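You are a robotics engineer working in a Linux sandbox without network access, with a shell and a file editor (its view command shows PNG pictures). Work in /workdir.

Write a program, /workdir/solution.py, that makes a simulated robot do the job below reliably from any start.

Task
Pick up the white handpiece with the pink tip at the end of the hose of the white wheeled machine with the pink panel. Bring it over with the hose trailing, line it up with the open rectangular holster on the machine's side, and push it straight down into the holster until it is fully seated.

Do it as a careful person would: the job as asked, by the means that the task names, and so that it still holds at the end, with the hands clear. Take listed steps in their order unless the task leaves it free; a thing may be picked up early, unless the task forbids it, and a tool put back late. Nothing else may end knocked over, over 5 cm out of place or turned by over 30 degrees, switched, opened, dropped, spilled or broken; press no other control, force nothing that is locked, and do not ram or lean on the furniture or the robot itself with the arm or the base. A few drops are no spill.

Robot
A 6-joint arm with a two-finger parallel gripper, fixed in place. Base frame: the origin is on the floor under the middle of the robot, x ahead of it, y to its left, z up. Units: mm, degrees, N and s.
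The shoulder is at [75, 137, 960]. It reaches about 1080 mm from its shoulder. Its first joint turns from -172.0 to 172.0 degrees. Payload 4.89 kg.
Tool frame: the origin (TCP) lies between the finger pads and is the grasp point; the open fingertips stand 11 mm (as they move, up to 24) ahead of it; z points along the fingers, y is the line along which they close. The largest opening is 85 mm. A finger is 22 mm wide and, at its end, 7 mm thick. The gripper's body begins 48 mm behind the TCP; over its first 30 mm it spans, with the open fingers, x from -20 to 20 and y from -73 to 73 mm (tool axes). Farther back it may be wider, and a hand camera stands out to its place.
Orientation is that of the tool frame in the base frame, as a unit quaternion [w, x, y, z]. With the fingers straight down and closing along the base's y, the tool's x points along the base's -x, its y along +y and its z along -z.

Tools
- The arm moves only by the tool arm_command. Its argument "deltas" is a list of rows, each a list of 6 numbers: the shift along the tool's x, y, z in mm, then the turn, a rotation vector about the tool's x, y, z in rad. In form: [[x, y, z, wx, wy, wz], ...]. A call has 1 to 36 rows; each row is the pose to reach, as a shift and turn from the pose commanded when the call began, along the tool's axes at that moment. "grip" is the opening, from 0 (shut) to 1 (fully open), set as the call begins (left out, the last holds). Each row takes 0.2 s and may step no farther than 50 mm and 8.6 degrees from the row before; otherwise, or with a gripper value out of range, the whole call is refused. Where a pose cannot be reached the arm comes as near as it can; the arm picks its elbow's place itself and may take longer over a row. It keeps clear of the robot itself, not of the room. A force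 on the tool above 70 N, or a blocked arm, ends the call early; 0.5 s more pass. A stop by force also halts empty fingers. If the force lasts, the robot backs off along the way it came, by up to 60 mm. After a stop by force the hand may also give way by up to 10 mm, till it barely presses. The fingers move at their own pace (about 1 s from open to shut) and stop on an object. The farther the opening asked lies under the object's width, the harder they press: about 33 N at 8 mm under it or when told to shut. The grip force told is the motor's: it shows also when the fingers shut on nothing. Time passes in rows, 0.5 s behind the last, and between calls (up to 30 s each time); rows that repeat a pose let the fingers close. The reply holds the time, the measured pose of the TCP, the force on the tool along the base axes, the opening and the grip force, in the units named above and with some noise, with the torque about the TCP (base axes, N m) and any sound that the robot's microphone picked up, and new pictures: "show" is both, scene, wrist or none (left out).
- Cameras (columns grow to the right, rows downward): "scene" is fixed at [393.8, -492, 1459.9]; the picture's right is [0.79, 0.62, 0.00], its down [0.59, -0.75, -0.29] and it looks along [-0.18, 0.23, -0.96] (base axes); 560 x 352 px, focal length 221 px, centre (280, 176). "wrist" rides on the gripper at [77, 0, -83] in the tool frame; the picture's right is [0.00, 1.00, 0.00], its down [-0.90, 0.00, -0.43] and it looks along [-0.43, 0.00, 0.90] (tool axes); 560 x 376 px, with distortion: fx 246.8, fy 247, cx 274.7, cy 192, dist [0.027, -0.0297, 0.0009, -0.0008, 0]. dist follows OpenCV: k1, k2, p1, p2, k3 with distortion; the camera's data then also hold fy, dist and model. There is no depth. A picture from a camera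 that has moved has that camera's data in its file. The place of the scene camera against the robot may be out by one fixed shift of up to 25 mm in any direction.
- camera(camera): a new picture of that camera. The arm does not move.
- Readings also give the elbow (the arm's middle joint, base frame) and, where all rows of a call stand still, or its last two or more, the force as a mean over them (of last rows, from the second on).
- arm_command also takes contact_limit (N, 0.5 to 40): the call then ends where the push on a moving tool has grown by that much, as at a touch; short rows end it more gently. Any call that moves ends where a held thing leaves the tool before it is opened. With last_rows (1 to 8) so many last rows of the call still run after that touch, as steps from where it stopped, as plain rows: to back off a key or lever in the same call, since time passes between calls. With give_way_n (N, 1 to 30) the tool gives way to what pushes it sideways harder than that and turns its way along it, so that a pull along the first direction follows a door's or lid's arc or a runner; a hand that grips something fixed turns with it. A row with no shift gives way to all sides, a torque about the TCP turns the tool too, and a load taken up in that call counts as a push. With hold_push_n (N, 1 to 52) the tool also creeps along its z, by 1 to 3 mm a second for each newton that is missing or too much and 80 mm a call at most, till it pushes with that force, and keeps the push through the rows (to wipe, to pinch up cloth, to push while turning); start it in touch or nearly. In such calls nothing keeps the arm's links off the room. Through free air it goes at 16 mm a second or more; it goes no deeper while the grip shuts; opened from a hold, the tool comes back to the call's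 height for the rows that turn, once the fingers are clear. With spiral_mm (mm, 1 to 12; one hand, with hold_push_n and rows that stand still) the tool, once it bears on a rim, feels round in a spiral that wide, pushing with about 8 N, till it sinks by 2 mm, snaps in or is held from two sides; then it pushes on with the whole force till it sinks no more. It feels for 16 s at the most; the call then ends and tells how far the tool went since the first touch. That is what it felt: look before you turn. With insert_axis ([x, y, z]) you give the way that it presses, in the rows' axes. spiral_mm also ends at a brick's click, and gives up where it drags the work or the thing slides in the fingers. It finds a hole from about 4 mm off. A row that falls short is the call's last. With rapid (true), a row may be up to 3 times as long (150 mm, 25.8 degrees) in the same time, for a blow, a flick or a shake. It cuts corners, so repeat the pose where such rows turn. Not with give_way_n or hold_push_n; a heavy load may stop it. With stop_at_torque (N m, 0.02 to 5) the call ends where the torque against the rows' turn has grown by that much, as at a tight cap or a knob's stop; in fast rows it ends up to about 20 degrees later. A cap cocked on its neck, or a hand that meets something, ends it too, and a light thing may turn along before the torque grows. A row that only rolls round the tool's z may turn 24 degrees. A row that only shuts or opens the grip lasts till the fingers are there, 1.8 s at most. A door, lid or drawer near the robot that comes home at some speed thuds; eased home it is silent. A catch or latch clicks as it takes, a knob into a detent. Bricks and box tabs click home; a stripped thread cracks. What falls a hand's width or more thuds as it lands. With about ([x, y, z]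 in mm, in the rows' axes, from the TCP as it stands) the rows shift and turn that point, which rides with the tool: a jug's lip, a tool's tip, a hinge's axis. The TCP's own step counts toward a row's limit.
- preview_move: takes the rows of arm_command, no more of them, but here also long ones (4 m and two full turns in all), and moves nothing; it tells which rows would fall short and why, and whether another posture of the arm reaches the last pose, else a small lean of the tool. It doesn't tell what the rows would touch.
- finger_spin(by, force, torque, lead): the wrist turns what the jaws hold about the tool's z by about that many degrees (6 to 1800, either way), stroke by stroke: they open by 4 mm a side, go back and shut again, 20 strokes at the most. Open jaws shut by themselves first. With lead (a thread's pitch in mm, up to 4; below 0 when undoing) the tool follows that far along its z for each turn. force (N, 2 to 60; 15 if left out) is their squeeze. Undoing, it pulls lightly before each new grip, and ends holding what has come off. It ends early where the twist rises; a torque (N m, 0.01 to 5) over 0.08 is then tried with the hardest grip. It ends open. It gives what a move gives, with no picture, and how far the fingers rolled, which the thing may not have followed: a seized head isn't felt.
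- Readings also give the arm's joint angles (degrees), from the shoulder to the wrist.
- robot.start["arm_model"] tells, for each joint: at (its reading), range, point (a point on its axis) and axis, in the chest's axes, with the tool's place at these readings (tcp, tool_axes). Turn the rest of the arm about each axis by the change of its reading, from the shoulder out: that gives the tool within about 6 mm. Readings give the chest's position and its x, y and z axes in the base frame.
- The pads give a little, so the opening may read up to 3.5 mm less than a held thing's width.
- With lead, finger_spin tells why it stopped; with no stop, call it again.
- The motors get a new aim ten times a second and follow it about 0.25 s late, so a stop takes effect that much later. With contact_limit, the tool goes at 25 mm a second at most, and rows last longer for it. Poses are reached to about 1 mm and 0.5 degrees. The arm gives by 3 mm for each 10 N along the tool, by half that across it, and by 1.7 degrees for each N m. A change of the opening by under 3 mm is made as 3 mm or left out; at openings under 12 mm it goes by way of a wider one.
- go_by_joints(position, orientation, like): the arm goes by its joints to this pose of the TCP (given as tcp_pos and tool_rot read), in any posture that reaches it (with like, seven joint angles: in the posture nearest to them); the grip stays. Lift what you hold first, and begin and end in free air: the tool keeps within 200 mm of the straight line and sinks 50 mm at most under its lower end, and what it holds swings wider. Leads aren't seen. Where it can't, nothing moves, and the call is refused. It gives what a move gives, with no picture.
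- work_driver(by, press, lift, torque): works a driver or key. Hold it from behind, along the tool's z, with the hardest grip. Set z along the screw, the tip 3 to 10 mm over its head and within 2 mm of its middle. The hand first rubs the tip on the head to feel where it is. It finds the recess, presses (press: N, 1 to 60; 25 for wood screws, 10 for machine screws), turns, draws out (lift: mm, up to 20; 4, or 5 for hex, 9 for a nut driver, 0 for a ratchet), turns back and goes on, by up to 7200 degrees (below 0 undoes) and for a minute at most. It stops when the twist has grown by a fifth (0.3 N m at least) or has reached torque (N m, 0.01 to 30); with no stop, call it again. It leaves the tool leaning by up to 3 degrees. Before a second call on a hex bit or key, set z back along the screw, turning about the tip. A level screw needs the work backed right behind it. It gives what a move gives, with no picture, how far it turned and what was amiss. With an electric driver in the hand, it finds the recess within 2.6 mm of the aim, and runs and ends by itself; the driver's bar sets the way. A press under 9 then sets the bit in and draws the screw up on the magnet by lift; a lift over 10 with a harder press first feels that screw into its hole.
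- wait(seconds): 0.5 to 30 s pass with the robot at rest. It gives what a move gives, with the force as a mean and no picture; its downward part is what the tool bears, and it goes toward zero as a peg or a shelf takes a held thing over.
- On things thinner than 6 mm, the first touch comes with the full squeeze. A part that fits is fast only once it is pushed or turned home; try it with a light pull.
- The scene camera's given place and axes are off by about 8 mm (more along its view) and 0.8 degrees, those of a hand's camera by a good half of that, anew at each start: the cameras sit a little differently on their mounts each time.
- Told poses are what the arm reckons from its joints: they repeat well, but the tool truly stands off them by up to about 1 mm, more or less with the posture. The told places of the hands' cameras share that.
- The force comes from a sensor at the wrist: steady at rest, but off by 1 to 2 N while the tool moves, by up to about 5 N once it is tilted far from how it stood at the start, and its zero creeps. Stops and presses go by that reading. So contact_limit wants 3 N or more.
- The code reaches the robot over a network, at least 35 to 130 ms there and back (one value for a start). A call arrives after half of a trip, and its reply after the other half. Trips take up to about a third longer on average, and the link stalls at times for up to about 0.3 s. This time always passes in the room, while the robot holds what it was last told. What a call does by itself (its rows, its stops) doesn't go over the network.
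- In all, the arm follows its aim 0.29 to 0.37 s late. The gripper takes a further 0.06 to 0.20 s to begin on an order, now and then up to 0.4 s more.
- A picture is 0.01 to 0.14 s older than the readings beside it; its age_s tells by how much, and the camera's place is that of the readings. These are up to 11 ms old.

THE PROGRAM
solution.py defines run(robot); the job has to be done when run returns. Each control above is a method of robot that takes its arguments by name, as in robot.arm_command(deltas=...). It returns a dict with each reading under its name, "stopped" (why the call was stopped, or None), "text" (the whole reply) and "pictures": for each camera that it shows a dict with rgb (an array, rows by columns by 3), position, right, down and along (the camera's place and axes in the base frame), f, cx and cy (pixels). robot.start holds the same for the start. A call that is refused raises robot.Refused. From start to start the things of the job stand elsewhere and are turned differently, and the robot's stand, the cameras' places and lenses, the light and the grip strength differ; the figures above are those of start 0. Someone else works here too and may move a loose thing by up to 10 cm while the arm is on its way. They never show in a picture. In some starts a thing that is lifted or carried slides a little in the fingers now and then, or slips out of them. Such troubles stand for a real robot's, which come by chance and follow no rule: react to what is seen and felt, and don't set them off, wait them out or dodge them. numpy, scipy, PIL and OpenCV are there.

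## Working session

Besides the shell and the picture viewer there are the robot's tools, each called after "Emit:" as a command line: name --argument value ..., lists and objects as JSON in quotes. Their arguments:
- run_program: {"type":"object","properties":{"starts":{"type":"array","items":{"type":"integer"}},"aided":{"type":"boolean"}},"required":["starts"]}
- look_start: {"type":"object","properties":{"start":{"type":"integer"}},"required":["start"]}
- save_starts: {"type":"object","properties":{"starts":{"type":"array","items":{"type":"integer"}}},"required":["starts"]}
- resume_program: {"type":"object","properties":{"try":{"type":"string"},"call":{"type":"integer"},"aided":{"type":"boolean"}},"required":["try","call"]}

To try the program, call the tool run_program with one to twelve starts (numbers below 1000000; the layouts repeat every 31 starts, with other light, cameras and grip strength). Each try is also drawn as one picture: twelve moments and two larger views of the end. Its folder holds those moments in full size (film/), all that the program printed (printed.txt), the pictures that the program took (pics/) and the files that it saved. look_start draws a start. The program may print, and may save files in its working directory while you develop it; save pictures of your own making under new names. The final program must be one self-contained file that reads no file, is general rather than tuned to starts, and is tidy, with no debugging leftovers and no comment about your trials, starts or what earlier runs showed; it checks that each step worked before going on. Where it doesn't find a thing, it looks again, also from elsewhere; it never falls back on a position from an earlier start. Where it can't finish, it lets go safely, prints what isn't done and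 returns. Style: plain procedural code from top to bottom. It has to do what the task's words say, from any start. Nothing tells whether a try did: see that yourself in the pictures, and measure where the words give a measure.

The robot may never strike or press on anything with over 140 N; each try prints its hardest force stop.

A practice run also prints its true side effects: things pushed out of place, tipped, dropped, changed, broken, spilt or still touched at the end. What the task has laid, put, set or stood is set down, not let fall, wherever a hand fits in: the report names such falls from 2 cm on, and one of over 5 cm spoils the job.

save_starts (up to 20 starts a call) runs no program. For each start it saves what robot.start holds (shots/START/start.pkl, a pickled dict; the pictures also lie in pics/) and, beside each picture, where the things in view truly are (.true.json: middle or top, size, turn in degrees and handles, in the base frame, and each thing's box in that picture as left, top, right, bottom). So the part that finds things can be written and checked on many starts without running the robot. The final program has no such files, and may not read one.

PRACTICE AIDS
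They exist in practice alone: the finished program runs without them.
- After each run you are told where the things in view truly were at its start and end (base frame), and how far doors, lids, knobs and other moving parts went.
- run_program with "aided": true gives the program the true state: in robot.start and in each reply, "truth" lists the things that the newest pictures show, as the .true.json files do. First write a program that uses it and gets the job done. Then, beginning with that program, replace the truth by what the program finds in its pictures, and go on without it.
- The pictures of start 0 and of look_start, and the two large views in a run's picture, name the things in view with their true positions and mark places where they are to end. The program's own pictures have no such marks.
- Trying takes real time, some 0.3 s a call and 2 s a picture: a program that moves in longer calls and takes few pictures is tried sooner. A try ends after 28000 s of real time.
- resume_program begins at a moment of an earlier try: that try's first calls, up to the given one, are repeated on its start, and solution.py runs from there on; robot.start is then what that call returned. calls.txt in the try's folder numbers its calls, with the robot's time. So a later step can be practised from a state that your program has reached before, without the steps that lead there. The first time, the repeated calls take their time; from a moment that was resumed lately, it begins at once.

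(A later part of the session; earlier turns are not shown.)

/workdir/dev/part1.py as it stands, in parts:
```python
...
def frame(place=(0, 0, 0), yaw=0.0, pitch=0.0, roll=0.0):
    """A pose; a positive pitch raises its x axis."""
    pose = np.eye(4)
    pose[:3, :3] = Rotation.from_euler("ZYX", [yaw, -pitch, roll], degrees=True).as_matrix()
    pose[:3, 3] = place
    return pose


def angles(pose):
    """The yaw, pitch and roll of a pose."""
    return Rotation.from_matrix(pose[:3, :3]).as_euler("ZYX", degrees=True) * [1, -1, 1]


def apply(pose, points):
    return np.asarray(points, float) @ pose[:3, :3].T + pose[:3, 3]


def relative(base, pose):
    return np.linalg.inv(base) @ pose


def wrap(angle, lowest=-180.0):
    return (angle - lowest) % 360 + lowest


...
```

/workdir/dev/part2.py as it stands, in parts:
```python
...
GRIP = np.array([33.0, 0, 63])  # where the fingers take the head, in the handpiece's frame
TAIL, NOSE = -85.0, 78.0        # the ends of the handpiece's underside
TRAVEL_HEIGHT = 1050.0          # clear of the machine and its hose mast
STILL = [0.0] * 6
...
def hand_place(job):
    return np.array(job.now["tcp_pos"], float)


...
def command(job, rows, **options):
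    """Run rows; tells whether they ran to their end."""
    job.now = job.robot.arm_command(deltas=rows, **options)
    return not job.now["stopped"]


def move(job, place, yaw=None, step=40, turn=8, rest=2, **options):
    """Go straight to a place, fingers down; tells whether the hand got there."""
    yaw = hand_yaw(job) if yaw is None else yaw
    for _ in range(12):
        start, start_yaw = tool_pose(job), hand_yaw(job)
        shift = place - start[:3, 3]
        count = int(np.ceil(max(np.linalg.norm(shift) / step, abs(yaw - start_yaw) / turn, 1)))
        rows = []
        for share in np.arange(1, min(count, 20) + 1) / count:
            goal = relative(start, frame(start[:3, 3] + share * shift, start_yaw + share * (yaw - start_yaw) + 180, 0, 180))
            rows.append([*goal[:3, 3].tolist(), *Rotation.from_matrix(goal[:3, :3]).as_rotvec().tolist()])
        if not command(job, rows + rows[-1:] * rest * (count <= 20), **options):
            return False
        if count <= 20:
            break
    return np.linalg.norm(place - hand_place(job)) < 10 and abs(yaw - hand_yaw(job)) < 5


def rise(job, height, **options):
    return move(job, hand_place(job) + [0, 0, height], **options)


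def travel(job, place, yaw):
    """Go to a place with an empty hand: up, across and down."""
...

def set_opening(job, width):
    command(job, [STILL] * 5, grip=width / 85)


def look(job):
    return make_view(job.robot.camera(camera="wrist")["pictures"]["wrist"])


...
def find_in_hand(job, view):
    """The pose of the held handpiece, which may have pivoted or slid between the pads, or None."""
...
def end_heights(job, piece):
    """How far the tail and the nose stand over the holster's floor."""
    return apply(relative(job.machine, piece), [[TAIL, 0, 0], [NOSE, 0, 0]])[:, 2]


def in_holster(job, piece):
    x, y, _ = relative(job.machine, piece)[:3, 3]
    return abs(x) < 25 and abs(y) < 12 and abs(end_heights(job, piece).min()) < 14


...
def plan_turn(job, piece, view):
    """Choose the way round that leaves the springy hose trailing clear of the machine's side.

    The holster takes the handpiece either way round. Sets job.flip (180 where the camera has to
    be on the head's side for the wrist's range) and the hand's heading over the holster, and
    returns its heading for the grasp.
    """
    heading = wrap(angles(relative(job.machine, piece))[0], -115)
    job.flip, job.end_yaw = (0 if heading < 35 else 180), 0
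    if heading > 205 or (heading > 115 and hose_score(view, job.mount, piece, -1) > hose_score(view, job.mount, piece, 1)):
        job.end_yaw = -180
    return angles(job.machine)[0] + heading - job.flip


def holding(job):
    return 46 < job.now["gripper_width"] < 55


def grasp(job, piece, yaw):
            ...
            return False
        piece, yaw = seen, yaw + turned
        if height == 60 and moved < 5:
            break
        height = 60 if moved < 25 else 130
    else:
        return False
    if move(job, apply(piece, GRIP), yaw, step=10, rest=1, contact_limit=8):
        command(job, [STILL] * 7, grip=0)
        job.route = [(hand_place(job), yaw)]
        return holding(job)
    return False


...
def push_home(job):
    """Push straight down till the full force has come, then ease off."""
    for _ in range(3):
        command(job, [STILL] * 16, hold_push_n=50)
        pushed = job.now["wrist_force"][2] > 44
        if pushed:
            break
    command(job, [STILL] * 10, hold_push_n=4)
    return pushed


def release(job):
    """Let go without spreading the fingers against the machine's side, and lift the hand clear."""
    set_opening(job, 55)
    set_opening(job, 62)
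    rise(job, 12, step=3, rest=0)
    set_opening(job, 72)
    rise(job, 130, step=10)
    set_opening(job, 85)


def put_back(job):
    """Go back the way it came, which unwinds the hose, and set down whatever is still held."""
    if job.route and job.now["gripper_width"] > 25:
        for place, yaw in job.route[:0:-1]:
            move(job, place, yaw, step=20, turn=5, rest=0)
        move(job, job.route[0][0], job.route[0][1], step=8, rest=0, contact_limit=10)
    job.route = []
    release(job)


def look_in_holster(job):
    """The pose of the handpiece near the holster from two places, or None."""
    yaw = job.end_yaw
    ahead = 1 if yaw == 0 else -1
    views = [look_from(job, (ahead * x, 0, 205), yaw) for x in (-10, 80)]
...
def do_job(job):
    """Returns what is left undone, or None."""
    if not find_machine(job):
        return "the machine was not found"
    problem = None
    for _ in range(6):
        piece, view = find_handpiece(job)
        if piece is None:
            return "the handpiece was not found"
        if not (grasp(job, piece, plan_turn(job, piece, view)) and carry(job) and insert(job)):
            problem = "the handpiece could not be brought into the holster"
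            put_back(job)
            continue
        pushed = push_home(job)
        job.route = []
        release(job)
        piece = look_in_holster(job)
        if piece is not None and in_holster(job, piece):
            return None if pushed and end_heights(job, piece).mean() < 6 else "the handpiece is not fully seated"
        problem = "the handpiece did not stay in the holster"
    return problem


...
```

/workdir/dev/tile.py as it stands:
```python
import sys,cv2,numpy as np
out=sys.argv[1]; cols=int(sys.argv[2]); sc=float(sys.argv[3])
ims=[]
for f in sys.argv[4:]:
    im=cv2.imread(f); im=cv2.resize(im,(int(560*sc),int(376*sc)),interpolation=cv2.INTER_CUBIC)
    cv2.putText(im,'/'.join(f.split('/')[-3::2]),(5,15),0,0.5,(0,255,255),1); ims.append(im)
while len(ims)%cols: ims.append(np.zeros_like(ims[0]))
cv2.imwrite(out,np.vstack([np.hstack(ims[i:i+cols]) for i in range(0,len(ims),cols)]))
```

```bash
cd /workdir && cut -c1-170 runs/010_start9/out.txt | head -9; echo; cut -c1-170 runs/012_start12/out.txt | head -9; echo; cut -c1-170 runs/013_start12/out.txt | head -16; echo; cut -c1-170 runs/013_start9/out.txt | head -16; for s in 1 2 7; do echo == $s; sed -n '/> carry/,$p' runs/019_start$s/out.txt | grep -v follow_m; done
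```

```text
a,b -144 0.0 0 rel [ 122. -223.  -67.]
over 5.2 [735.2, -400.0, 999.1] F [-0.3 -0.5  0.1] T [ 0.08 -0.06 -0.01] w 85.3 None 
over 7.8 [735.9, -401.1, 855.5] F [0.1 0.  0.7] T [ 0.01  0.01 -0.02] w 85.3 None 
      hp [ 122. -223.  -67.] yaw 216.0 tilt 0 [0. 0. 1.] mach [0. 0. 0.] 
at 10.4 [736.0, -400.2, 725.2] F [-0.2  0.   0.4] T [0.   0.02 0.01] w 85.3 None 
grip 13.0 [735.9, -400.0, 725.3] F [-0.1 -0.3  0.7] T [-0.02 -0.12  0.06] w 50.0 None 
lift 15.6 [735.7, -400.5, 771.4] F [-0.1  0.9 -0. ] T [ 0.17 -0.02 -0.01] w 41.6 stopped in row 7: the held thing left the tool; the commande 
      hp [ 119. -224.  -67.] yaw 220.0 tilt 0 [0. 0. 1.] mach [0. 0. 0.] 
turn -108 18.5 [697.0, -435.7, 770.5] F [-2.7  3.1  1.4] T [ 0.18  0.13 -0.58] w 40.3 None 

a,b 98.0 1.0 0 rel [  57. -325.  -67.]
over 5.4 [709.9, -498.5, 999.6] F [0.1 0.6 0.2] T [-0.06  0.02  0.  ] w 85.2 None 
over 7.8 [710.7, -497.6, 855.3] F [-0.1  0.2  0.4] T [-0.04  0.01  0.01] w 85.2 None 
      hp [  57. -325.  -67.] yaw 97.0 tilt 0 [0. 0. 1.] mach [0. 0. 0.] 
at 10.3 [710.3, -498.6, 724.7] F [-0.3  0.4  0.1] T [-0.08 -0.04  0.01] w 85.2 None 
grip 12.9 [710.4, -498.4, 724.8] F [0.2 0.7 0.2] T [-0.09  0.06 -0.02] w 50.0 None 
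lift 15.0 [710.3, -498.0, 769.3] F [ 1.5  0.7 -6.6] T [-0.02 -0.29 -0.21] w 50.0 None 
      hp [  57. -324.  -23.] yaw 97.0 tilt 0 [-0.   -0.01  1.  ] mach [0. 0. 0.] 
turn 65 17.8 [696.4, -465.9, 770.4] F [-2.  -1.1 -6.3] T [-0.23 -0.03  0.45] w 50.0 None 

a,b 98.0 181.0 -180 rel [  57. -325.  -67.]
over 5.1 [710.2, -498.4, 999.3] F [0.1 0.2 0. ] T [-0.01  0.03 -0.01] w 85.2 None 
over 7.2 [710.6, -499.1, 855.8] F [-0.   0.4  0. ] T [-0.04 -0.    0.01] w 85.2 None 
      hp [  57. -325.  -67.] yaw 97.0 tilt 0 [0. 0. 1.] mach [0. 0. 0.] 
at 9.8 [710.8, -497.0, 725.0] F [-0.2 -0.  -0. ] T [ 0.01 -0.01  0.  ] w 85.2 None 
grip 12.4 [710.7, -497.0, 725.2] F [-0.1  0.2  0.1] T [-0.   -0.01 -0.03] w 50.0 None 
lift 14.8 [709.9, -498.0, 771.5] F [0.5 1.5 0.4] T [ 0.02  0.03 -0.03] w 40.8 stopped in row 7: the held thing left the tool; the commande 
      hp [  53. -315.  -66.] yaw 95.0 tilt 3 [ 0.04 -0.    1.  ] mach [0. 0. 0.] 
turn 139 18.0 [642.0, -455.8, 770.0] F [-1.   0.1  0.2] T [ 0.03 -0.   -0.2 ] w 40.4 None 
turn 181 21.1 [633.6, -474.9, 769.7] F [ 1.9 -6.5  1.9] T [-0.32 -0.12 -0.87] w 41.2 None 
raise 24.3 [633.2, -476.8, 936.8] F [ 0.8 -1.6 -7.3] T [-0.3  -0.01 -0.24] w 40.8 None 
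carry 27.0 [625.0, -343.4, 936.1] F [-0.8  0.6 -6.7] T [-0.07  0.14 -0.16] w 40.4 None 
carry 29.8 [619.1, -207.4, 937.5] F [-0.4  1.4 -6.9] T [ 0.1   0.2  -0.13] w 40.4 None 
      hp [-15.   0.  95.] yaw 179.0 tilt 7 [ 0.12 -0.02  0.99] mach [0. 0. 0.] 
pitch 7.0 grip at 26 111
align 31.8 [640.5, -207.9, 937.9] F [-0.8  1.2 -6.4] T [ 0.15  0.1  -0.1 ] w 40.4 None 

a,b -144 -360.0 180 rel [ 122. -223.  -67.]
over 4.0 [735.8, -399.9, 999.4] F [ 0.1 -0.6  0.4] T [0.1  0.02 0.  ] w 85.3 None 
over 5.7 [735.2, -401.5, 855.7] F [-0.3 -0.   0.5] T [ 0.02 -0.06 -0.01] w 85.3 None 
      hp [ 122. -223.  -67.] yaw 216.0 tilt 0 [0. 0. 1.] mach [0. 0. 0.] 
at 8.1 [735.5, -400.0, 725.3] F [-0.3  0.2  0.7] T [-0.04 -0.02 -0.01] w 85.3 None 
grip 10.8 [735.5, -400.3, 724.5] F [-0.1  0.1  0.7] T [ 0.23 -0.06  0.1 ] w 50.0 None 
lift 13.1 [735.7, -400.2, 768.9] F [ 0.2 -0.3 -6.6] T [ 0.08 -0.29  0.13] w 50.0 None 
      hp [ 122. -224.  -22.] yaw 216.0 tilt 0 None mach [0. 0. 0.] 
turn -187 16.2 [683.8, -394.3, 771.0] F [ 2.2 -3.7 -4.8] T [-0.31 -0.18  0.95] w 50.0 None 
turn -230 19.3 [651.8, -390.3, 769.4] F [ 8.1 -3.5 -4.6] T [-0.35 -0.54  1.32] w 50.4 None 
turn -273 22.3 [652.0, -393.6, 770.2] F [12.1  3.  -4.3] T [-0.12 -0.86  0.78] w 50.4 None 
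turn -316 25.4 [674.9, -408.1, 771.3] F [ 7.1  7.5 -1.5] T [ 0.14 -0.64  0.18] w 50.0 None 
turn -360 28.5 [682.8, -429.2, 774.2] F [0.  6.7 3.4] T [0.06 0.27 0.52] w 50.0 None 
raise 31.6 [683.1, -426.9, 932.0] F [ 0.5  3.6 -5.9] T [ 0.55 -0.27  0.29] w 50.0 None 
carry 34.3 [678.2, -294.6, 934.3] F [-1.7 -0.5 -4.6] T [-0.3   0.36  0.54] w 50.0 None 
carry 37.0 [674.9, -157.7, 937.2] F [-0.9 -0.6 -4.4] T [-0.34  0.34  0.54] w 50.0 None 
== 1
> carry
  #17 t32 [  27.4 -313.4   -9.2] y32 F[-0.3 -1.  -6.9] T[ 11 -37  15] w50.0  
  #18 t35 [   2.6 -278.7   -9.1] y-10 F[ 4.1 -5.1 -7.1] T[-21 -63 121] w50.4  
  #19 t38 [  -1.4 -248.2   -9.4] y-55 F[ 9.4 -2.8 -6.2] T[ -7 -98 128] w52.5  
  #20 t41 [  13.5 -237.8   -7.4] y-100 F[10.9  3.1 -3.9] T[ 27 -78  78] w52.1  
  #21 t44 [  33.9 -248.3   -7.2] y-143 F[ 5.9  6.8 -1.8] T[ 38 -21  33] w51.7  
  #22 t47 [  43.  -272.3   -7.6] y-186 F[-0.7  5.  -2.9] T[13 16 33] w50.4  
  #23 t50 [  43.  -266.9  154.6] y-186 F[-1.8  2.9 -7.3] T[71 -2 12] w50.4  
  #24 t52 [  37.8 -136.1  155.3] y-185 F[-0.6  0.4 -6.4] T[34 37 43] w50.4  
  #25 t55 [ 33.    0.  155.4] y-186 F[-1.5 -0.2 -5.5] T[ 2 45 44] w50.0  
< carry True 
> insert
  #26 look hp[  1.8  -0.8 133. ] yaw 1 tilt 10 holster[-0.3  0. ]
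  < find_in_hand pose[  1.3  -0.8 136.3][0.8 7.7 0.1] 
  #27 t57 [ 25.   -0.5 119.9] y-186 F[-1.2 -0.1 -5.3] T[-7 56 47] w50.0  
  #28 look hp[ -6.8  -0.1 100. ] yaw -0 tilt 4 holster[ 0.3 -0.4]
  < find_in_hand pose[ -7.1  -0.6 102.7][0.  3.3 0.7] 
  #29 t60 [ 29.4   0.2 112.1] y-186 F[-1.5 -0.5 -4.9] T[ 0 46 48] w50.0  
  #30 look hp[-3.  -0.1 93. ] yaw 1 tilt 3 holster[ 0.1 -0.8]
  < find_in_hand pose[-3.3  0.4 95.4][0.3 2.5 0.6] 
  #31 t64 [ 30.4  -0.5 110.3] y-186 F[-1.1  0.1 -5.2] T[-10  54  48] w50.0  
  #32 t67 [30.9 -0.3 70.5] y-186 F[-0.6 -0.9 -4.6] T[-3 68 53] w50.0  
  #33 t68 [32.8 -0.  68. ] y-186 F[-1.3 -1.6 -3.1] T[ 0 57 51] w50.0  
  #34 look hp[ 0.8 -0.7 50. ] yaw 1 tilt 1 holster[ 0.8 -0.7]
  < find_in_hand pose[ 0.5 -1.  50.1][1.  0.3 0.4] 
< insert True 
> release
  #35 t70 [33.1 -0.2 66.6] y-186 F[ 0.1  0.  -0.6] T[-20   4   5] w55.6  
  #36 t72 [33.1 -0.2 66.7] y-186 F[ 0.2  1.  -0.5] T[-20   4   3] w61.5  
  #37 t74 [33.4 -0.2 78.5] y-186 F[ 1.1  0.4 -0.5] T[-7 17 -1] w61.9  
  #38 t76 [33.4 -0.2 78.6] y-186 F[ 1.   0.2 -0.7] T[-7 13 -1] w71.6  
  #39 t80 [ 33.1   0.  208.7] y-186 F[ 0.3  0.7 -0.7] T[-8  7 -2] w72.0  
  #40 t82 [ 33.1   0.  208.7] y-186 F[ 0.5  0.6 -0.7] T[-9  4 -3] w84.8  
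< release None 
> look_in_holster
  #41 t83 [ 10.    0.2 205.2] y-186 F[ 0.5  0.4 -0.5] T[-3 10 -1] w84.8  
  #42 look hp[-0.8 -4.9 53. ] yaw 6 tilt 3 up[3 0] holster[-0.2 -0.8]
  #43 t85 [-79.8  -0.3 204.6] y-186 F[ 0.5  0.4 -0.9] T[-3 20  0] w84.8  
  #44 look hp[-0.8 -4.9 53. ] yaw 6 tilt 3 up[3 0] holster[-0.2 -0.8]
< look_in_holster pose[-1.3 -5.3 53.3][ 5.2 -2.3 -1.5] 
== 2
> carry
  #17 t31 [  76.7 -225.5   -9.1] y-88 F[ 0.9  1.3 -6.2] T[-14 -32 -19] w49.9  
  #18 t33 [  15.5 -237.    -8.4] y-57 F[ 3.1 -0.3 -6.4] T[ -5 -47 -40] w49.9  
  #19 t36 [ -18.6 -253.4   -8.7] y-26 F[ 4.6 -2.1 -5.9] T[-15 -53 -37] w49.9  
  #20 t38 [ -23.8 -270.5   -8.2] y4 F[ 4.6 -4.4 -4.9] T[-33 -52 -27] w49.9  
  #21 t41 [ -25.4 -267.9  156.7] y4 F[ 2.6 -3.5 -7.5] T[-55 -60 -14] w49.9  
  #22 t44 [ -26.7 -135.5  157.4] y4 F[ 1.4 -0.7 -6.8] T[-29 -22 -24] w49.9  
  #23 t46 [-33.1  -0.6 157.3] y4 F[ 1.   0.6 -6.9] T[ -1 -11 -23] w49.9  
< carry True 
> insert
  #24 look hp[ -1.    0.2 138. ] yaw -179 tilt 11 holster[1.1 1. ]
  < find_in_hand pose[ -1.6  -1.3 138.1][-180.    10.7    0.3] 
  #25 t48 [-21.4   0.5 124.3] y4 F[ 0.   0.1 -5.9] T[  7   3 -13] w49.9  
  #26 look hp[ 11.5   1.  104. ] yaw 180 tilt 11 holster[0.4 0.8]
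  < find_in_hand pose[ 11.5  -0.2 104.9][179.9  10.6   0.4] 
  #27 t50 [-22.1  -0.2 124.3] y4 F[-0.1 -0.3 -5.5] T[  8   4 -11] w49.9  
  #28 t53 [-22.1  -0.7  86.2] y4 F[ 1.   0.3 -1.6] T[ 11  34 -16] w49.9  
  #29 t55 [-29.5   0.5  74.2] y4 F[-0.5  1.9 -0.5] T[  8  56 -25] w49.9  
  #30 t56 [-35.6  -0.2  63.7] y4 F[-1.1 -0.7  1.2] T[16 51 -2] w49.9  
  #31 look hp[-3.6  0.2 50. ] yaw 180 tilt 0 holster[0.5 0.9]
  < find_in_hand pose[-3.4 -0.8 52.3][179.7  -0.3   0.7] 
< insert True 
> release
  #32 t58 [-36.2   0.5  62.4] y4 F[-0.2  0.1  0.9] T[-5 -1  1] w55.7  
  #33 t60 [-36.2   0.5  62.4] y4 F[-0.   0.3  0.8] T[-3  0  1] w62.3  
  #34 t62 [-36.1   0.5  73.8] y4 F[ 0.3  0.1 -0.2] T[-3  5 -1] w62.9  
  #35 t64 [-36.1   0.6  73.8] y4 F[ 0.2  0.1 -0.3] T[-4  4  0] w72.8  
  #36 t67 [-35.7   0.2 204.1] y4 F[ 0.  -0.1 -0.1] T[ 0 -2 -1] w72.8  
  #37 t69 [-35.7   0.2 204.1] y4 F[-0.  -0.1 -0.3] T[-1  1 -1] w85.3  
< release None 
> look_in_holster
  #38 t71 [-10.4   0.3 205.7] y4 F[0.3 0.1 0.4] T[-2 12  0] w85.3  
  #39 look hp[-3.9 -3.8 50. ] yaw 174 tilt 0 up[0 0] holster[0.5 0.9]
  #40 t72 [ 80.4  -0.3 203.9] y4 F[0.3 0.2 0.8] T[-4 11  0] w85.3  
  #41 look hp[-3.9 -3.8 50. ] yaw 174 tilt 0 up[0 0] holster[0.5 0.9]
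< look_in_holster pose[-3.8 -4.6 48.2][173.3   0.1  -0.8] 
== 7
> carry
  #17 t31 [  35.1 -235.9   -9.5] y-108 F[ 0.1  0.3 -6.5] T[-11 -32 -13] w50.1  
  #18 t34 [   4.5 -236.7   -8.4] y-71 F[ 3.1  0.6 -6.2] T[  2 -55 -56] w50.1  
  #19 t37 [ -17.2 -249.6   -9. ] y-33 F[ 6.3 -0.7 -5.3] T[  1 -60 -62] w50.1  
  #20 t39 [ -22.6 -270.3   -8.4] y6 F[ 5.1 -4.  -4.9] T[-24 -66 -27] w50.1  
  #21 t42 [ -28.1 -269.8  155.5] y5 F[ 4.6 -3.6 -8.3] T[-71 -99 -15] w50.1  
  #22 t45 [ -25.3 -136.2  158.5] y5 F[ 2.4 -0.9 -7.7] T[-19 -62 -37] w50.1  
  #23 t47 [-33.    0.1 158.1] y4 F[ 1.9  1.1 -6.7] T[ -5 -42 -45] w50.1  
< carry True 
> insert
  #24 look hp[  0.3  -0.2 136. ] yaw 180 tilt 12 holster[-0.8 -1.1]
  < find_in_hand pose[  0.3  -0.1 137.1][179.4  11.6   0.8] 
  #25 t49 [-19.8   0.3 127.8] y6 F[ 1.2  0.7 -6.5] T[  5 -32 -38] w50.1  
  #26 look hp[ 13.2   1.  106. ] yaw -179 tilt 12 holster[-0.  -0.8]
  < find_in_hand pose[ 12.4   0.6 107. ][-179.5   11.2    0.3] 
  #27 t51 [-21.1   0.3 126.1] y6 F[ 1.   0.9 -6. ] T[ -3 -29 -32] w50.1  
  #28 t54 [-21.2  -0.4  88.1] y5 F[ 1.   0.2 -1.9] T[ 15  16 -21] w50.1  
  #29 t55 [-28.4  -0.1  75.1] y5 F[-0.   0.7 -1.3] T[ 13  39 -23] w50.1  
  #30 t57 [-36.4   0.3  65. ] y5 F[ 0.3  1.  -1. ] T[ 16  32 -28] w50.1  
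  #31 look hp[-4.3  0.1 50. ] yaw -179 tilt 1 holster[-0.4 -1.3]
  < find_in_hand pose[-4.8  0.9 52.3][-179.6    0.     0.7] 
< insert True 
> release
  #32 t62 [-36.6  -0.4  64.2] y5 F[0.6 2.3 0.3] T[ 2 -1 -5] w56.0  
  #33 t64 [-37.    0.5  64.1] y5 F[-0.2  0.9  0.7] T[-3 -2  1] w62.0  
  #34 t65 [-36.8   0.8  76.6] y5 F[-0.3  0.1 -0.5] T[-2 -5  0] w62.0  
  #35 t67 [-36.8   0.8  76.6] y5 F[-0.   0.1 -0.5] T[-5  2 -1] w72.0  
  #36 t71 [-37.1   0.8 206.5] y5 F[0.1 0.3 0.1] T[-7 -2 -1] w72.0  
  #37 t73 [-37.1   0.8 206.5] y5 F[-0.1  0.3 -0.1] T[-4 -2 -2] w85.2  
< release None 
> look_in_holster
  #38 t74 [-10.4  -0.2 205.1] y5 F[-0.1  0.4  0.2] T[-3  2  1] w85.2  
  #39 look hp[-6.8 -5.7 50. ] yaw 174 tilt 0 up[0 0] holster[-0.4 -1.3]
  #40 t76 [ 80.3   1.2 204.4] y6 F[-0.   0.1  0.6] T[-1  7  1] w85.2  
  #41 look hp[-6.8 -5.7 50. ] yaw 174 tilt 0 up[0 0] holster[-0.4 -1.3]
< look_in_holster pose[-5.5 -4.7 48.7][173.   -0.5  -1.2] 
```

```bash
cd /workdir && for d in runs/008_* runs/009_*; do echo "$d | $(head -1 $d/out.txt | cut -c1-100) | $(tail -1 $d/out.txt | cut -c1-160)"; done; cut -c1-150 runs/009_start1/out.txt; python3 dev/tile.py /tmp/a.png 3 0.8 runs/019_start1/pics/*wrist.png 2>&1 | tail -1; ls runs/019_start1/pics runs/019_start1/film
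```

```text
runs/008_start0 | a,b -203 0.0 0 rel [  -8. -216.  -67.] | END hp [ -40. -209. -674.] yaw 188.0 tilt 90 None mach [-27. 141.   0.] 
runs/008_start1 | a,b -148 -6.0 0 rel [  55. -295.  -67.] | END hp [ 14. -14.  52.] yaw -8.0 tilt 58 [-0.   -0.85  0.53] mach [ 1. -1.  0.] 
runs/008_start2 | a,b 92.0 4.0 0 rel [  76. -259.  -67.] | END hp [-1. -1. 59.] yaw 5.0 tilt 7 [0.09 0.08 0.99] mach [2. 1. 0.] 
runs/008_start5 | a,b -9.0 -3.0 0 rel [  13. -135.  -67.] | END hp [ -82.  -68. -699.] yaw -81.0 tilt 91 None mach [ -5. 114.   0.] 
runs/008_start6 | a,b 147 2.0 -180 rel [  -6. -154.  -67.] | END hp [ 1. -3. 70.] yaw 7.0 tilt 16 [0.27 0.03 0.96] mach [0. 0. 0.] 
runs/008_start7 | a,b 72.0 5.0 0 rel [  22. -266.  -67.] | END hp [-1. -1. 55.] yaw 5.0 tilt 6 [0.04 0.09 1.  ] mach [1. 1. 0.] 
runs/009_start0 | a,b -203 -180.0 0 rel [  -8. -216.  -67.] | END hp [-1. -1. 52.] yaw 175.0 tilt 5 [0.02 0.09 1.  ] mach [3. 1. 0.] 
runs/009_start1 | a,b -148 -186.0 0 rel [  55. -295.  -67.] | END hp [-3. -3. 63.] yaw 174.0 tilt 10 [-0.16  0.04  0.99] mach [5. 2. 0.] 
runs/009_start15 | a,b -94 -177.0 0 rel [  55. -188.  -67.] | END hp [-13.  16.  65.] yaw 190.0 tilt 44 [0.13 0.68 0.72] mach [ 4. -1.  0.] 
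runs/009_start17 | a,b -197 -173.0 0 rel [ 120. -275.  -67.] | END hp [-18. -13.  97.] yaw 168.0 tilt 43 [-0.68  0.05  0.73] mach [4. 5. 0.] 
runs/009_start2 | a,b 92.0 184.0 -180 rel [  76. -259.  -67.] | END hp [-2. -4. 50.] yaw 175.0 tilt 0 [0. 0. 1.] mach [ 1. -1.  0.] 
runs/009_start6 | a,b 147 182.0 -180 rel [  -6. -154.  -67.] | END hp [-3. -5. 50.] yaw 175.0 tilt 0 [0. 0. 1.] mach [0. 0. 0.] 
a,b -148 -186.0 0 rel [  55. -295.  -67.]
over 6.2 [636.6, -574.1, 1000.5] F [-0.6 -0.4 -0.4] T [ 0.05 -0.1   0.  ] w 85.3 None 
over 9.2 [636.9, -574.8, 855.7] F [-1.  -0.7  0.5] T [ 0.1  -0.14  0.02] w 85.3 None 
      hp [  55. -295.  -67.] yaw 218.0 tilt 0 [0. 0. 1.] mach [0. 0. 0.] 
at 11.8 [636.9, -574.9, 725.2] F [-0.6 -0.2  0. ] T [ 0.02 -0.12  0.01] w 85.3 None 
grip 14.4 [636.8, -574.7, 725.3] F [-0.9 -0.5  0.6] T [ 0.03 -0.22  0.05] w 50.0 None 
lift 16.6 [637.1, -574.8, 769.6] F [-0.2 -0.9 -7.2] T [ 0.06 -0.36  0.17] w 50.0 None 
      hp [  56. -295.  -23.] yaw 218.0 tilt 0 [0. 0. 1.] mach [0. 0. 0.] 
turn -186 19.6 [589.4, -522.8, 769.3] F [ 2.2 -2.5 -7.1] T [-0.04 -0.53  0.75] w 50.0 None 
raise 22.8 [587.2, -521.7, 934.9] F [  2.7  -4.1 -10.9] T [-0.1  -1.12  0.86] w 50.4 None 
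carry 25.6 [602.6, -391.7, 938.5] F [-0.6  1.1 -7.7] T [ 0.44 -0.65  0.04] w 50.4 None 
carry 28.4 [609.1, -256.9, 941.5] F [-2.4  7.  -3.7] T [ 1.28  0.28 -0.81] w 50.8 None 
      hp [  3.  -5. 136.] yaw 177.0 tilt 13 [0.23 0.02 0.97] mach [0. 0. 0.] 
align 30.6 [607.1, -254.3, 907.5] F [-2.2  8.1 -2.2] T [ 1.2   0.3  -0.95] w 52.1 None 
in 34.4 [605.2, -251.4, 857.9] F [ 1.7 -0.6 -2.7] T [ 0.37 -0.04 -0.49] w 52.7 stopped in row 16: the force on the tool changed by as much  
      hp [-2. -4. 64.] yaw 173.0 tilt 9 [-0.16  0.03  0.99] mach [4. 3. 0.] 
push 38.0 [609.1, -253.5, 844.4] F [ 1.9 -1.6 28.7] T [ 0.03 -0.18 -0.73] w 52.5 None 
ease 40.8 [606.7, -252.6, 845.6] F [-2.1  1.9  2.5] T [ 0.37  0.17 -0.99] w 52.1 None 
      hp [-3. -5. 63.] yaw 175.0 tilt 9 [-0.15  0.02  0.99] mach [5. 3. 0.] 
open 43.9 [606.4, -252.0, 845.3] F [ 0.3 -1.2  0.1] T [ 0.1  -0.07  0.  ] w 55.6 None 
      hp [-3. -3. 63.] yaw 174.0 tilt 9 [-0.15  0.04  0.99] mach [5. 2. 0.] 
open 46.1 [606.4, -252.2, 844.5] F [-0.1 -0.8 -0.3] T [ 0.06 -0.06  0.  ] w 61.5 None 
up 47.9 [606.1, -251.2, 854.7] F [-0.7 -0.6 -1. ] T [ 0.08 -0.12 -0.02] w 61.5 None 
open 50.1 [606.1, -251.3, 854.6] F [-0.5 -0.5 -0.7] T [ 0.08 -0.07 -0.02] w 71.6 None 
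up 53.7 [606.5, -251.9, 984.8] F [-0.4 -0.3 -1.2] T [ 0.04 -0.07 -0.01] w 71.6 None 
END hp [-3. -3. 63.] yaw 174.0 tilt 10 [-0.16  0.04  0.99] mach [5. 2. 0.] 
runs/019_start1/film:
00_0s.png
01_7s.png
02_21s.png
03_27s.png
04_35s.png
05_41s.png
06_52s.png
07_60s.png
08_67s.png
09_72s.png
10_85s.png
11_85s.png

runs/019_start1/pics:
000_scene.json
000_scene.png
000_wrist.json
000_wrist.png
002_wrist.json
002_wrist.png
005_wrist.json
005_wrist.png
007_wrist.json
007_wrist.png
011_wrist.json
011_wrist.png
015_wrist.json
015_wrist.png
017_wrist.json
017_wrist.png
034_wrist.json
034_wrist.png
036_wrist.json
036_wrist.png
039_wrist.json
039_wrist.png
044_wrist.json
044_wrist.png
054_wrist.json
054_wrist.png
057_wrist.json
057_wrist.png
```

```bash
cd /workdir && cp dev/part2.py dev/part2_v1.py && python3 - <<'E'
s=open('dev/part2.py').read()
def rep(a,b):
    global s
    assert s.count(a)==1,(s.count(a),a)
    s=s.replace(a,b)

rep('''TAIL, NOSE = -85.0, 78.0        # the ends of the handpiece's underside
''','''HANDLE = np.array([-55.0, 0, 57])  # the top of the handle, well behind the trigger
TAIL, NOSE = -85.0, 78.0        # the ends of the handpiece's underside
''')
rep('''        shift = place - start[:3, 3]
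        count = int(np.ceil(max(np.linalg.norm(shift) / step, abs(yaw - start_yaw) / turn, 1)))
        rows = []
        for share in np.arange(1, min(count, 20) + 1) / count:
            goal = relative(start, frame(start[:3, 3] + share * shift, start_yaw + share * (yaw - start_yaw) + 180, 0, 180))
''','''        shift = place - start[:3, 3]
        swing = np.array([yaw - start_yaw, -angles(start)[1], wrap(180 - angles(start)[2])])
        count = int(np.ceil(max(np.linalg.norm(shift) / step, np.abs(swing).sum() / turn, 1)))
        rows = []
        for share in np.arange(1, min(count, 20) + 1) / count:
            goal = relative(start, frame(start[:3, 3] + share * shift, *(angles(start) + share * swing)))
''')
rep('''def set_opening(job, width):
    command(job, [STILL] * 5, grip=width / 85)
''','''def open_to(job, width):
    if job.now["gripper_width"] < width - 2:
        command(job, [STILL] * 5, grip=width / 85)


def shut(job):
    command(job, [STILL] * 7, grip=0)
''')
rep('''        command(job, [STILL] * 7, grip=0)
        job.route = [(hand_place(job), yaw)]
        return holding(job)
    return False
''','''        shut(job)
        job.route = [(hand_place(job), yaw)]
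        held = find_in_hand(job, look(job)) if holding(job) else None
        return held is not None and np.linalg.norm(apply(held, GRIP) - hand_place(job)) < 8
    return False
''')
rep('''    """Push straight down till the full force has come, then ease off."""
    for _ in range(3):
        command(job, [STILL] * 16, hold_push_n=50)
        pushed = job.now["wrist_force"][2] > 44
        if pushed:
            break
    command(job, [STILL] * 10, hold_push_n=4)
    return pushed
''','''    """Push straight down till the full force has come, then ease off."""
    for _ in range(3):
        command(job, [STILL] * 18, hold_push_n=52)
        pushed = job.now.get("mean force", job.now["wrist_force"])[2] > 36
        if pushed:
            break
    command(job, [STILL] * 10, hold_push_n=4)
    return pushed


def press_down(job, piece):
    """Push a handpiece that lies in the holster home with the shut fingertips on its handle."""
    touch = apply(piece, HANDLE) + [0, 0, 24]
    yaw = angles(job.machine)[0] + job.end_yaw
    shut(job)
    pushed = False
    if travel(job, touch + [0, 0, 90], yaw) and move(job, touch + [0, 0, 10], step=10, rest=0, contact_limit=8):
        if not move(job, touch - [0, 0, 25], step=3, rest=0, contact_limit=10):
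            pushed = push_home(job)
        rise(job, 12, step=1, rest=0)
    rise(job, 110, step=15)
    open_to(job, 85)
    return pushed
''')
rep('''    set_opening(job, 55)
    set_opening(job, 62)
    rise(job, 12, step=3, rest=0)
    set_opening(job, 72)
    rise(job, 130, step=10)
    set_opening(job, 85)
''','''    job.route = []
    open_to(job, 55)
    open_to(job, 62)
    rise(job, 12, step=3, rest=0)
    open_to(job, 72)
    rise(job, 130, step=10)
    open_to(job, 85)
''')
rep('''    job.route = []
    release(job)


def look_in''','''    release(job)


def look_in''')
rep('''        pushed = push_home(job)
        job.route = []
        release(job)
        piece = look_in_holster(job)
''','''        pushed = push_home(job)
        release(job)
        piece = look_in_holster(job)
        if piece is not None and in_holster(job, piece) and end_heights(job, piece).mean() > 1.5:
            press_down(job, piece)
            piece = look_in_holster(job)
''')
rep('(0 if heading < 35 else 180)','(0 if heading < 55 else 180)')
open('dev/part2.py','w').write(s)
E
cat dev/part1.py dev/part2.py dev/tail.py > solution.py; python3 -c "import solution"
```

```text
(no output)
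```

Emit:
run_program --starts '[9,17,18,10]' --aided true

```text
start 9: the program ran to its end; ended at 120 s after 61 calls; force stops 0; side effects: none; picture: runs/021_start9/film.png
truly, at the start (base frame, mm): light pulse handpiece middle [762.0, -381.0, 712.0], turned 126.0 degrees; handpiece holster top [640.0, -158.0, 779.0], turned -90.0 degrees; light pulse machine plus button middle [540.0, 101.0, 789.0], slid to -0.0 (shut 0.0, open 4.0); light pulse machine minus button middle [540.0, 141.0, 789.0], slid to -0.0 (shut 0.0, open 4.0); handpiece hose middle [652.0, -163.0, 616.0]
truly, at the end (base frame, mm): light pulse handpiece middle [638.0, -154.0, 831.0], turned -85.0 degrees; handpiece holster top [641.0, -153.0, 779.0], turned -90.0 degrees; handpiece trigger button middle [621.0, -154.0, 836.0], slid to -0.0 (shut 0.0, open 4.0); light pulse machine ready button middle [541.0, -4.0, 789.0], slid to -0.0 (shut 0.0, open 4.0); handpiece hose middle [546.0, -183.0, 708.0]; light pulse machine plus button middle [542.0, 106.0, 789.0], slid to -0.0 (shut 0.0, open 4.0); light pulse machine minus button middle [542.0, 146.0, 789.0], slid to -0.0 (shut 0.0, open 4.0)
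truly, parts that move: light pulse machine plus button slides from 0 (shut) to 4 (open) mm: -0 at the start, -0 to -0 on the way, -0 at the end; light pulse machine minus button slides from 0 (shut) to 4 (open) mm: -0 at the start, -0 to -0 on the way, -0 at the end; light pulse machine ready button slides from 0 (shut) to 4 (open) mm: -0 at the start, -0 to -0 on the way, -0 at the end; handpiece trigger button slides from 0 (shut) to 4 (open) mm: -0 at the start, -0 to -0 on the way, -0 at the end
The handpiece is seated in its holster.

start 17: the program ran to its end; ended at 169 s after 80 calls; force stops 0; side effects: none; picture: runs/021_start17/film.png
truly, at the start (base frame, mm): light pulse handpiece middle [825.0, -344.0, 712.0], turned 73.0 degrees; handpiece holster top [672.0, -86.0, 779.0], turned -83.0 degrees; handpiece hose middle [733.0, -171.0, 675.0]
truly, at the end (base frame, mm): light pulse handpiece middle [675.0, -90.0, 829.0], turned -77.0 degrees; handpiece holster top [675.0, -86.0, 779.0], turned -83.0 degrees; handpiece trigger button middle [658.0, -93.0, 834.0], slid to -0.0 (shut 0.0, open 4.0); light pulse machine ready button middle [557.0, 49.0, 789.0], slid to -0.0 (shut 0.0, open 4.0); handpiece hose middle [600.0, -125.0, 707.0]; light pulse machine plus button middle [543.0, 159.0, 789.0], slid to -0.0 (shut 0.0, open 4.0); light pulse machine minus button middle [537.0, 198.0, 789.0], slid to -0.0 (shut 0.0, open 4.0)
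truly, parts that move: light pulse machine plus button slides from 0 (shut) to 4 (open) mm: -0 at the start, -0 to -0 on the way, -0 at the end; light pulse machine minus button slides from 0 (shut) to 4 (open) mm: -0 at the start, -0 to -0 on the way, -0 at the end; light pulse machine ready button slides from 0 (shut) to 4 (open) mm: -0 at the start, -0 to -0 on the way, -0 at the end; handpiece trigger button slides from 0 (shut) to 4 (open) mm: -0 at the start, -0 to -0 on the way, -0 at the end
The handpiece is seated in its holster.

start 18: the program ran to its end; ended at 90 s after 47 calls; force stops 0; side effects: none; picture: runs/021_start18/film.png
truly, at the start (base frame, mm): light pulse handpiece middle [741.0, -521.0, 712.0], turned 139.0 degrees; handpiece holster top [649.0, -252.0, 779.0], turned -94.0 degrees; charging dock middle [-3007.0, -311.0, 894.0], turned -83.0 degrees; handpiece hose middle [620.0, -267.0, 622.0]
truly, at the end (base frame, mm): light pulse handpiece middle [649.0, -257.0, 831.0], turned -88.0 degrees; handpiece holster top [651.0, -252.0, 779.0], turned -94.0 degrees; charging dock middle [-3007.0, -311.0, 894.0], turned -83.0 degrees; handpiece trigger button middle [632.0, -257.0, 836.0], slid to -0.0 (shut 0.0, open 4.0); light pulse machine ready button middle [560.0, -98.0, 789.0], slid to -0.0 (shut 0.0, open 4.0); light pulse machine plus button middle [566.0, 12.0, 789.0], slid to -0.0 (shut 0.0, open 4.0); handpiece hose middle [505.0, -254.0, 664.0]; light pulse machine minus button middle [569.0, 52.0, 789.0], slid to -0.0 (shut 0.0, open 4.0)
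truly, parts that move: light pulse machine minus button slides from 0 (shut) to 4 (open) mm: -0 at the start, -0 to -0 on the way, -0 at the end; light pulse machine ready button slides from 0 (shut) to 4 (open) mm: -0 at the start, -0 to -0 on the way, -0 at the end; light pulse machine plus button slides from 0 (shut) to 4 (open) mm: -0 at the start, -0 to -0 on the way, -0 at the end; handpiece trigger button slides from 0 (shut) to 4 (open) mm: -0 at the start, -0 to -0 on the way, -0 at the end
The handpiece is seated in its holster.

start 10: the program ran to its end; ended at 113 s after 58 calls; force stops 0; side effects: none; picture: runs/021_start10/film.png
truly, at the start (base frame, mm): light pulse handpiece middle [625.0, -591.0, 712.0], turned -92.0 degrees; handpiece holster top [656.0, -333.0, 779.0], turned -97.0 degrees; handpiece hose middle [462.0, -379.0, 589.0]
truly, at the end (base frame, mm): light pulse handpiece middle [661.0, -334.0, 831.0], turned -91.0 degrees; handpiece holster top [658.0, -333.0, 779.0], turned -96.0 degrees; handpiece trigger button middle [644.0, -333.0, 836.0], slid to -0.0 (shut 0.0, open 4.0); light pulse machine ready button middle [575.0, -174.0, 789.0], slid to -0.0 (shut 0.0, open 4.0); light pulse machine plus button middle [587.0, -65.0, 789.0], slid to -0.0 (shut 0.0, open 4.0); light pulse machine minus button middle [592.0, -25.0, 789.0], slid to -0.0 (shut 0.0, open 4.0); handpiece hose middle [475.0, -292.0, 636.0]
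truly, parts that move: light pulse machine minus button slides from 0 (shut) to 4 (open) mm: -0 at the start, -0 to -0 on the way, -0 at the end; light pulse machine plus button slides from 0 (shut) to 4 (open) mm: -0 at the start, -0 to -0 on the way, -0 at the end; light pulse machine ready button slides from 0 (shut) to 4 (open) mm: -0 at the start, -0 to -0 on the way, -0 at the end; handpiece trigger button slides from 0 (shut) to 4 (open) mm: -0 at the start, -0 to -0 on the way, -0 at the end
The handpiece is seated in its holster.
```

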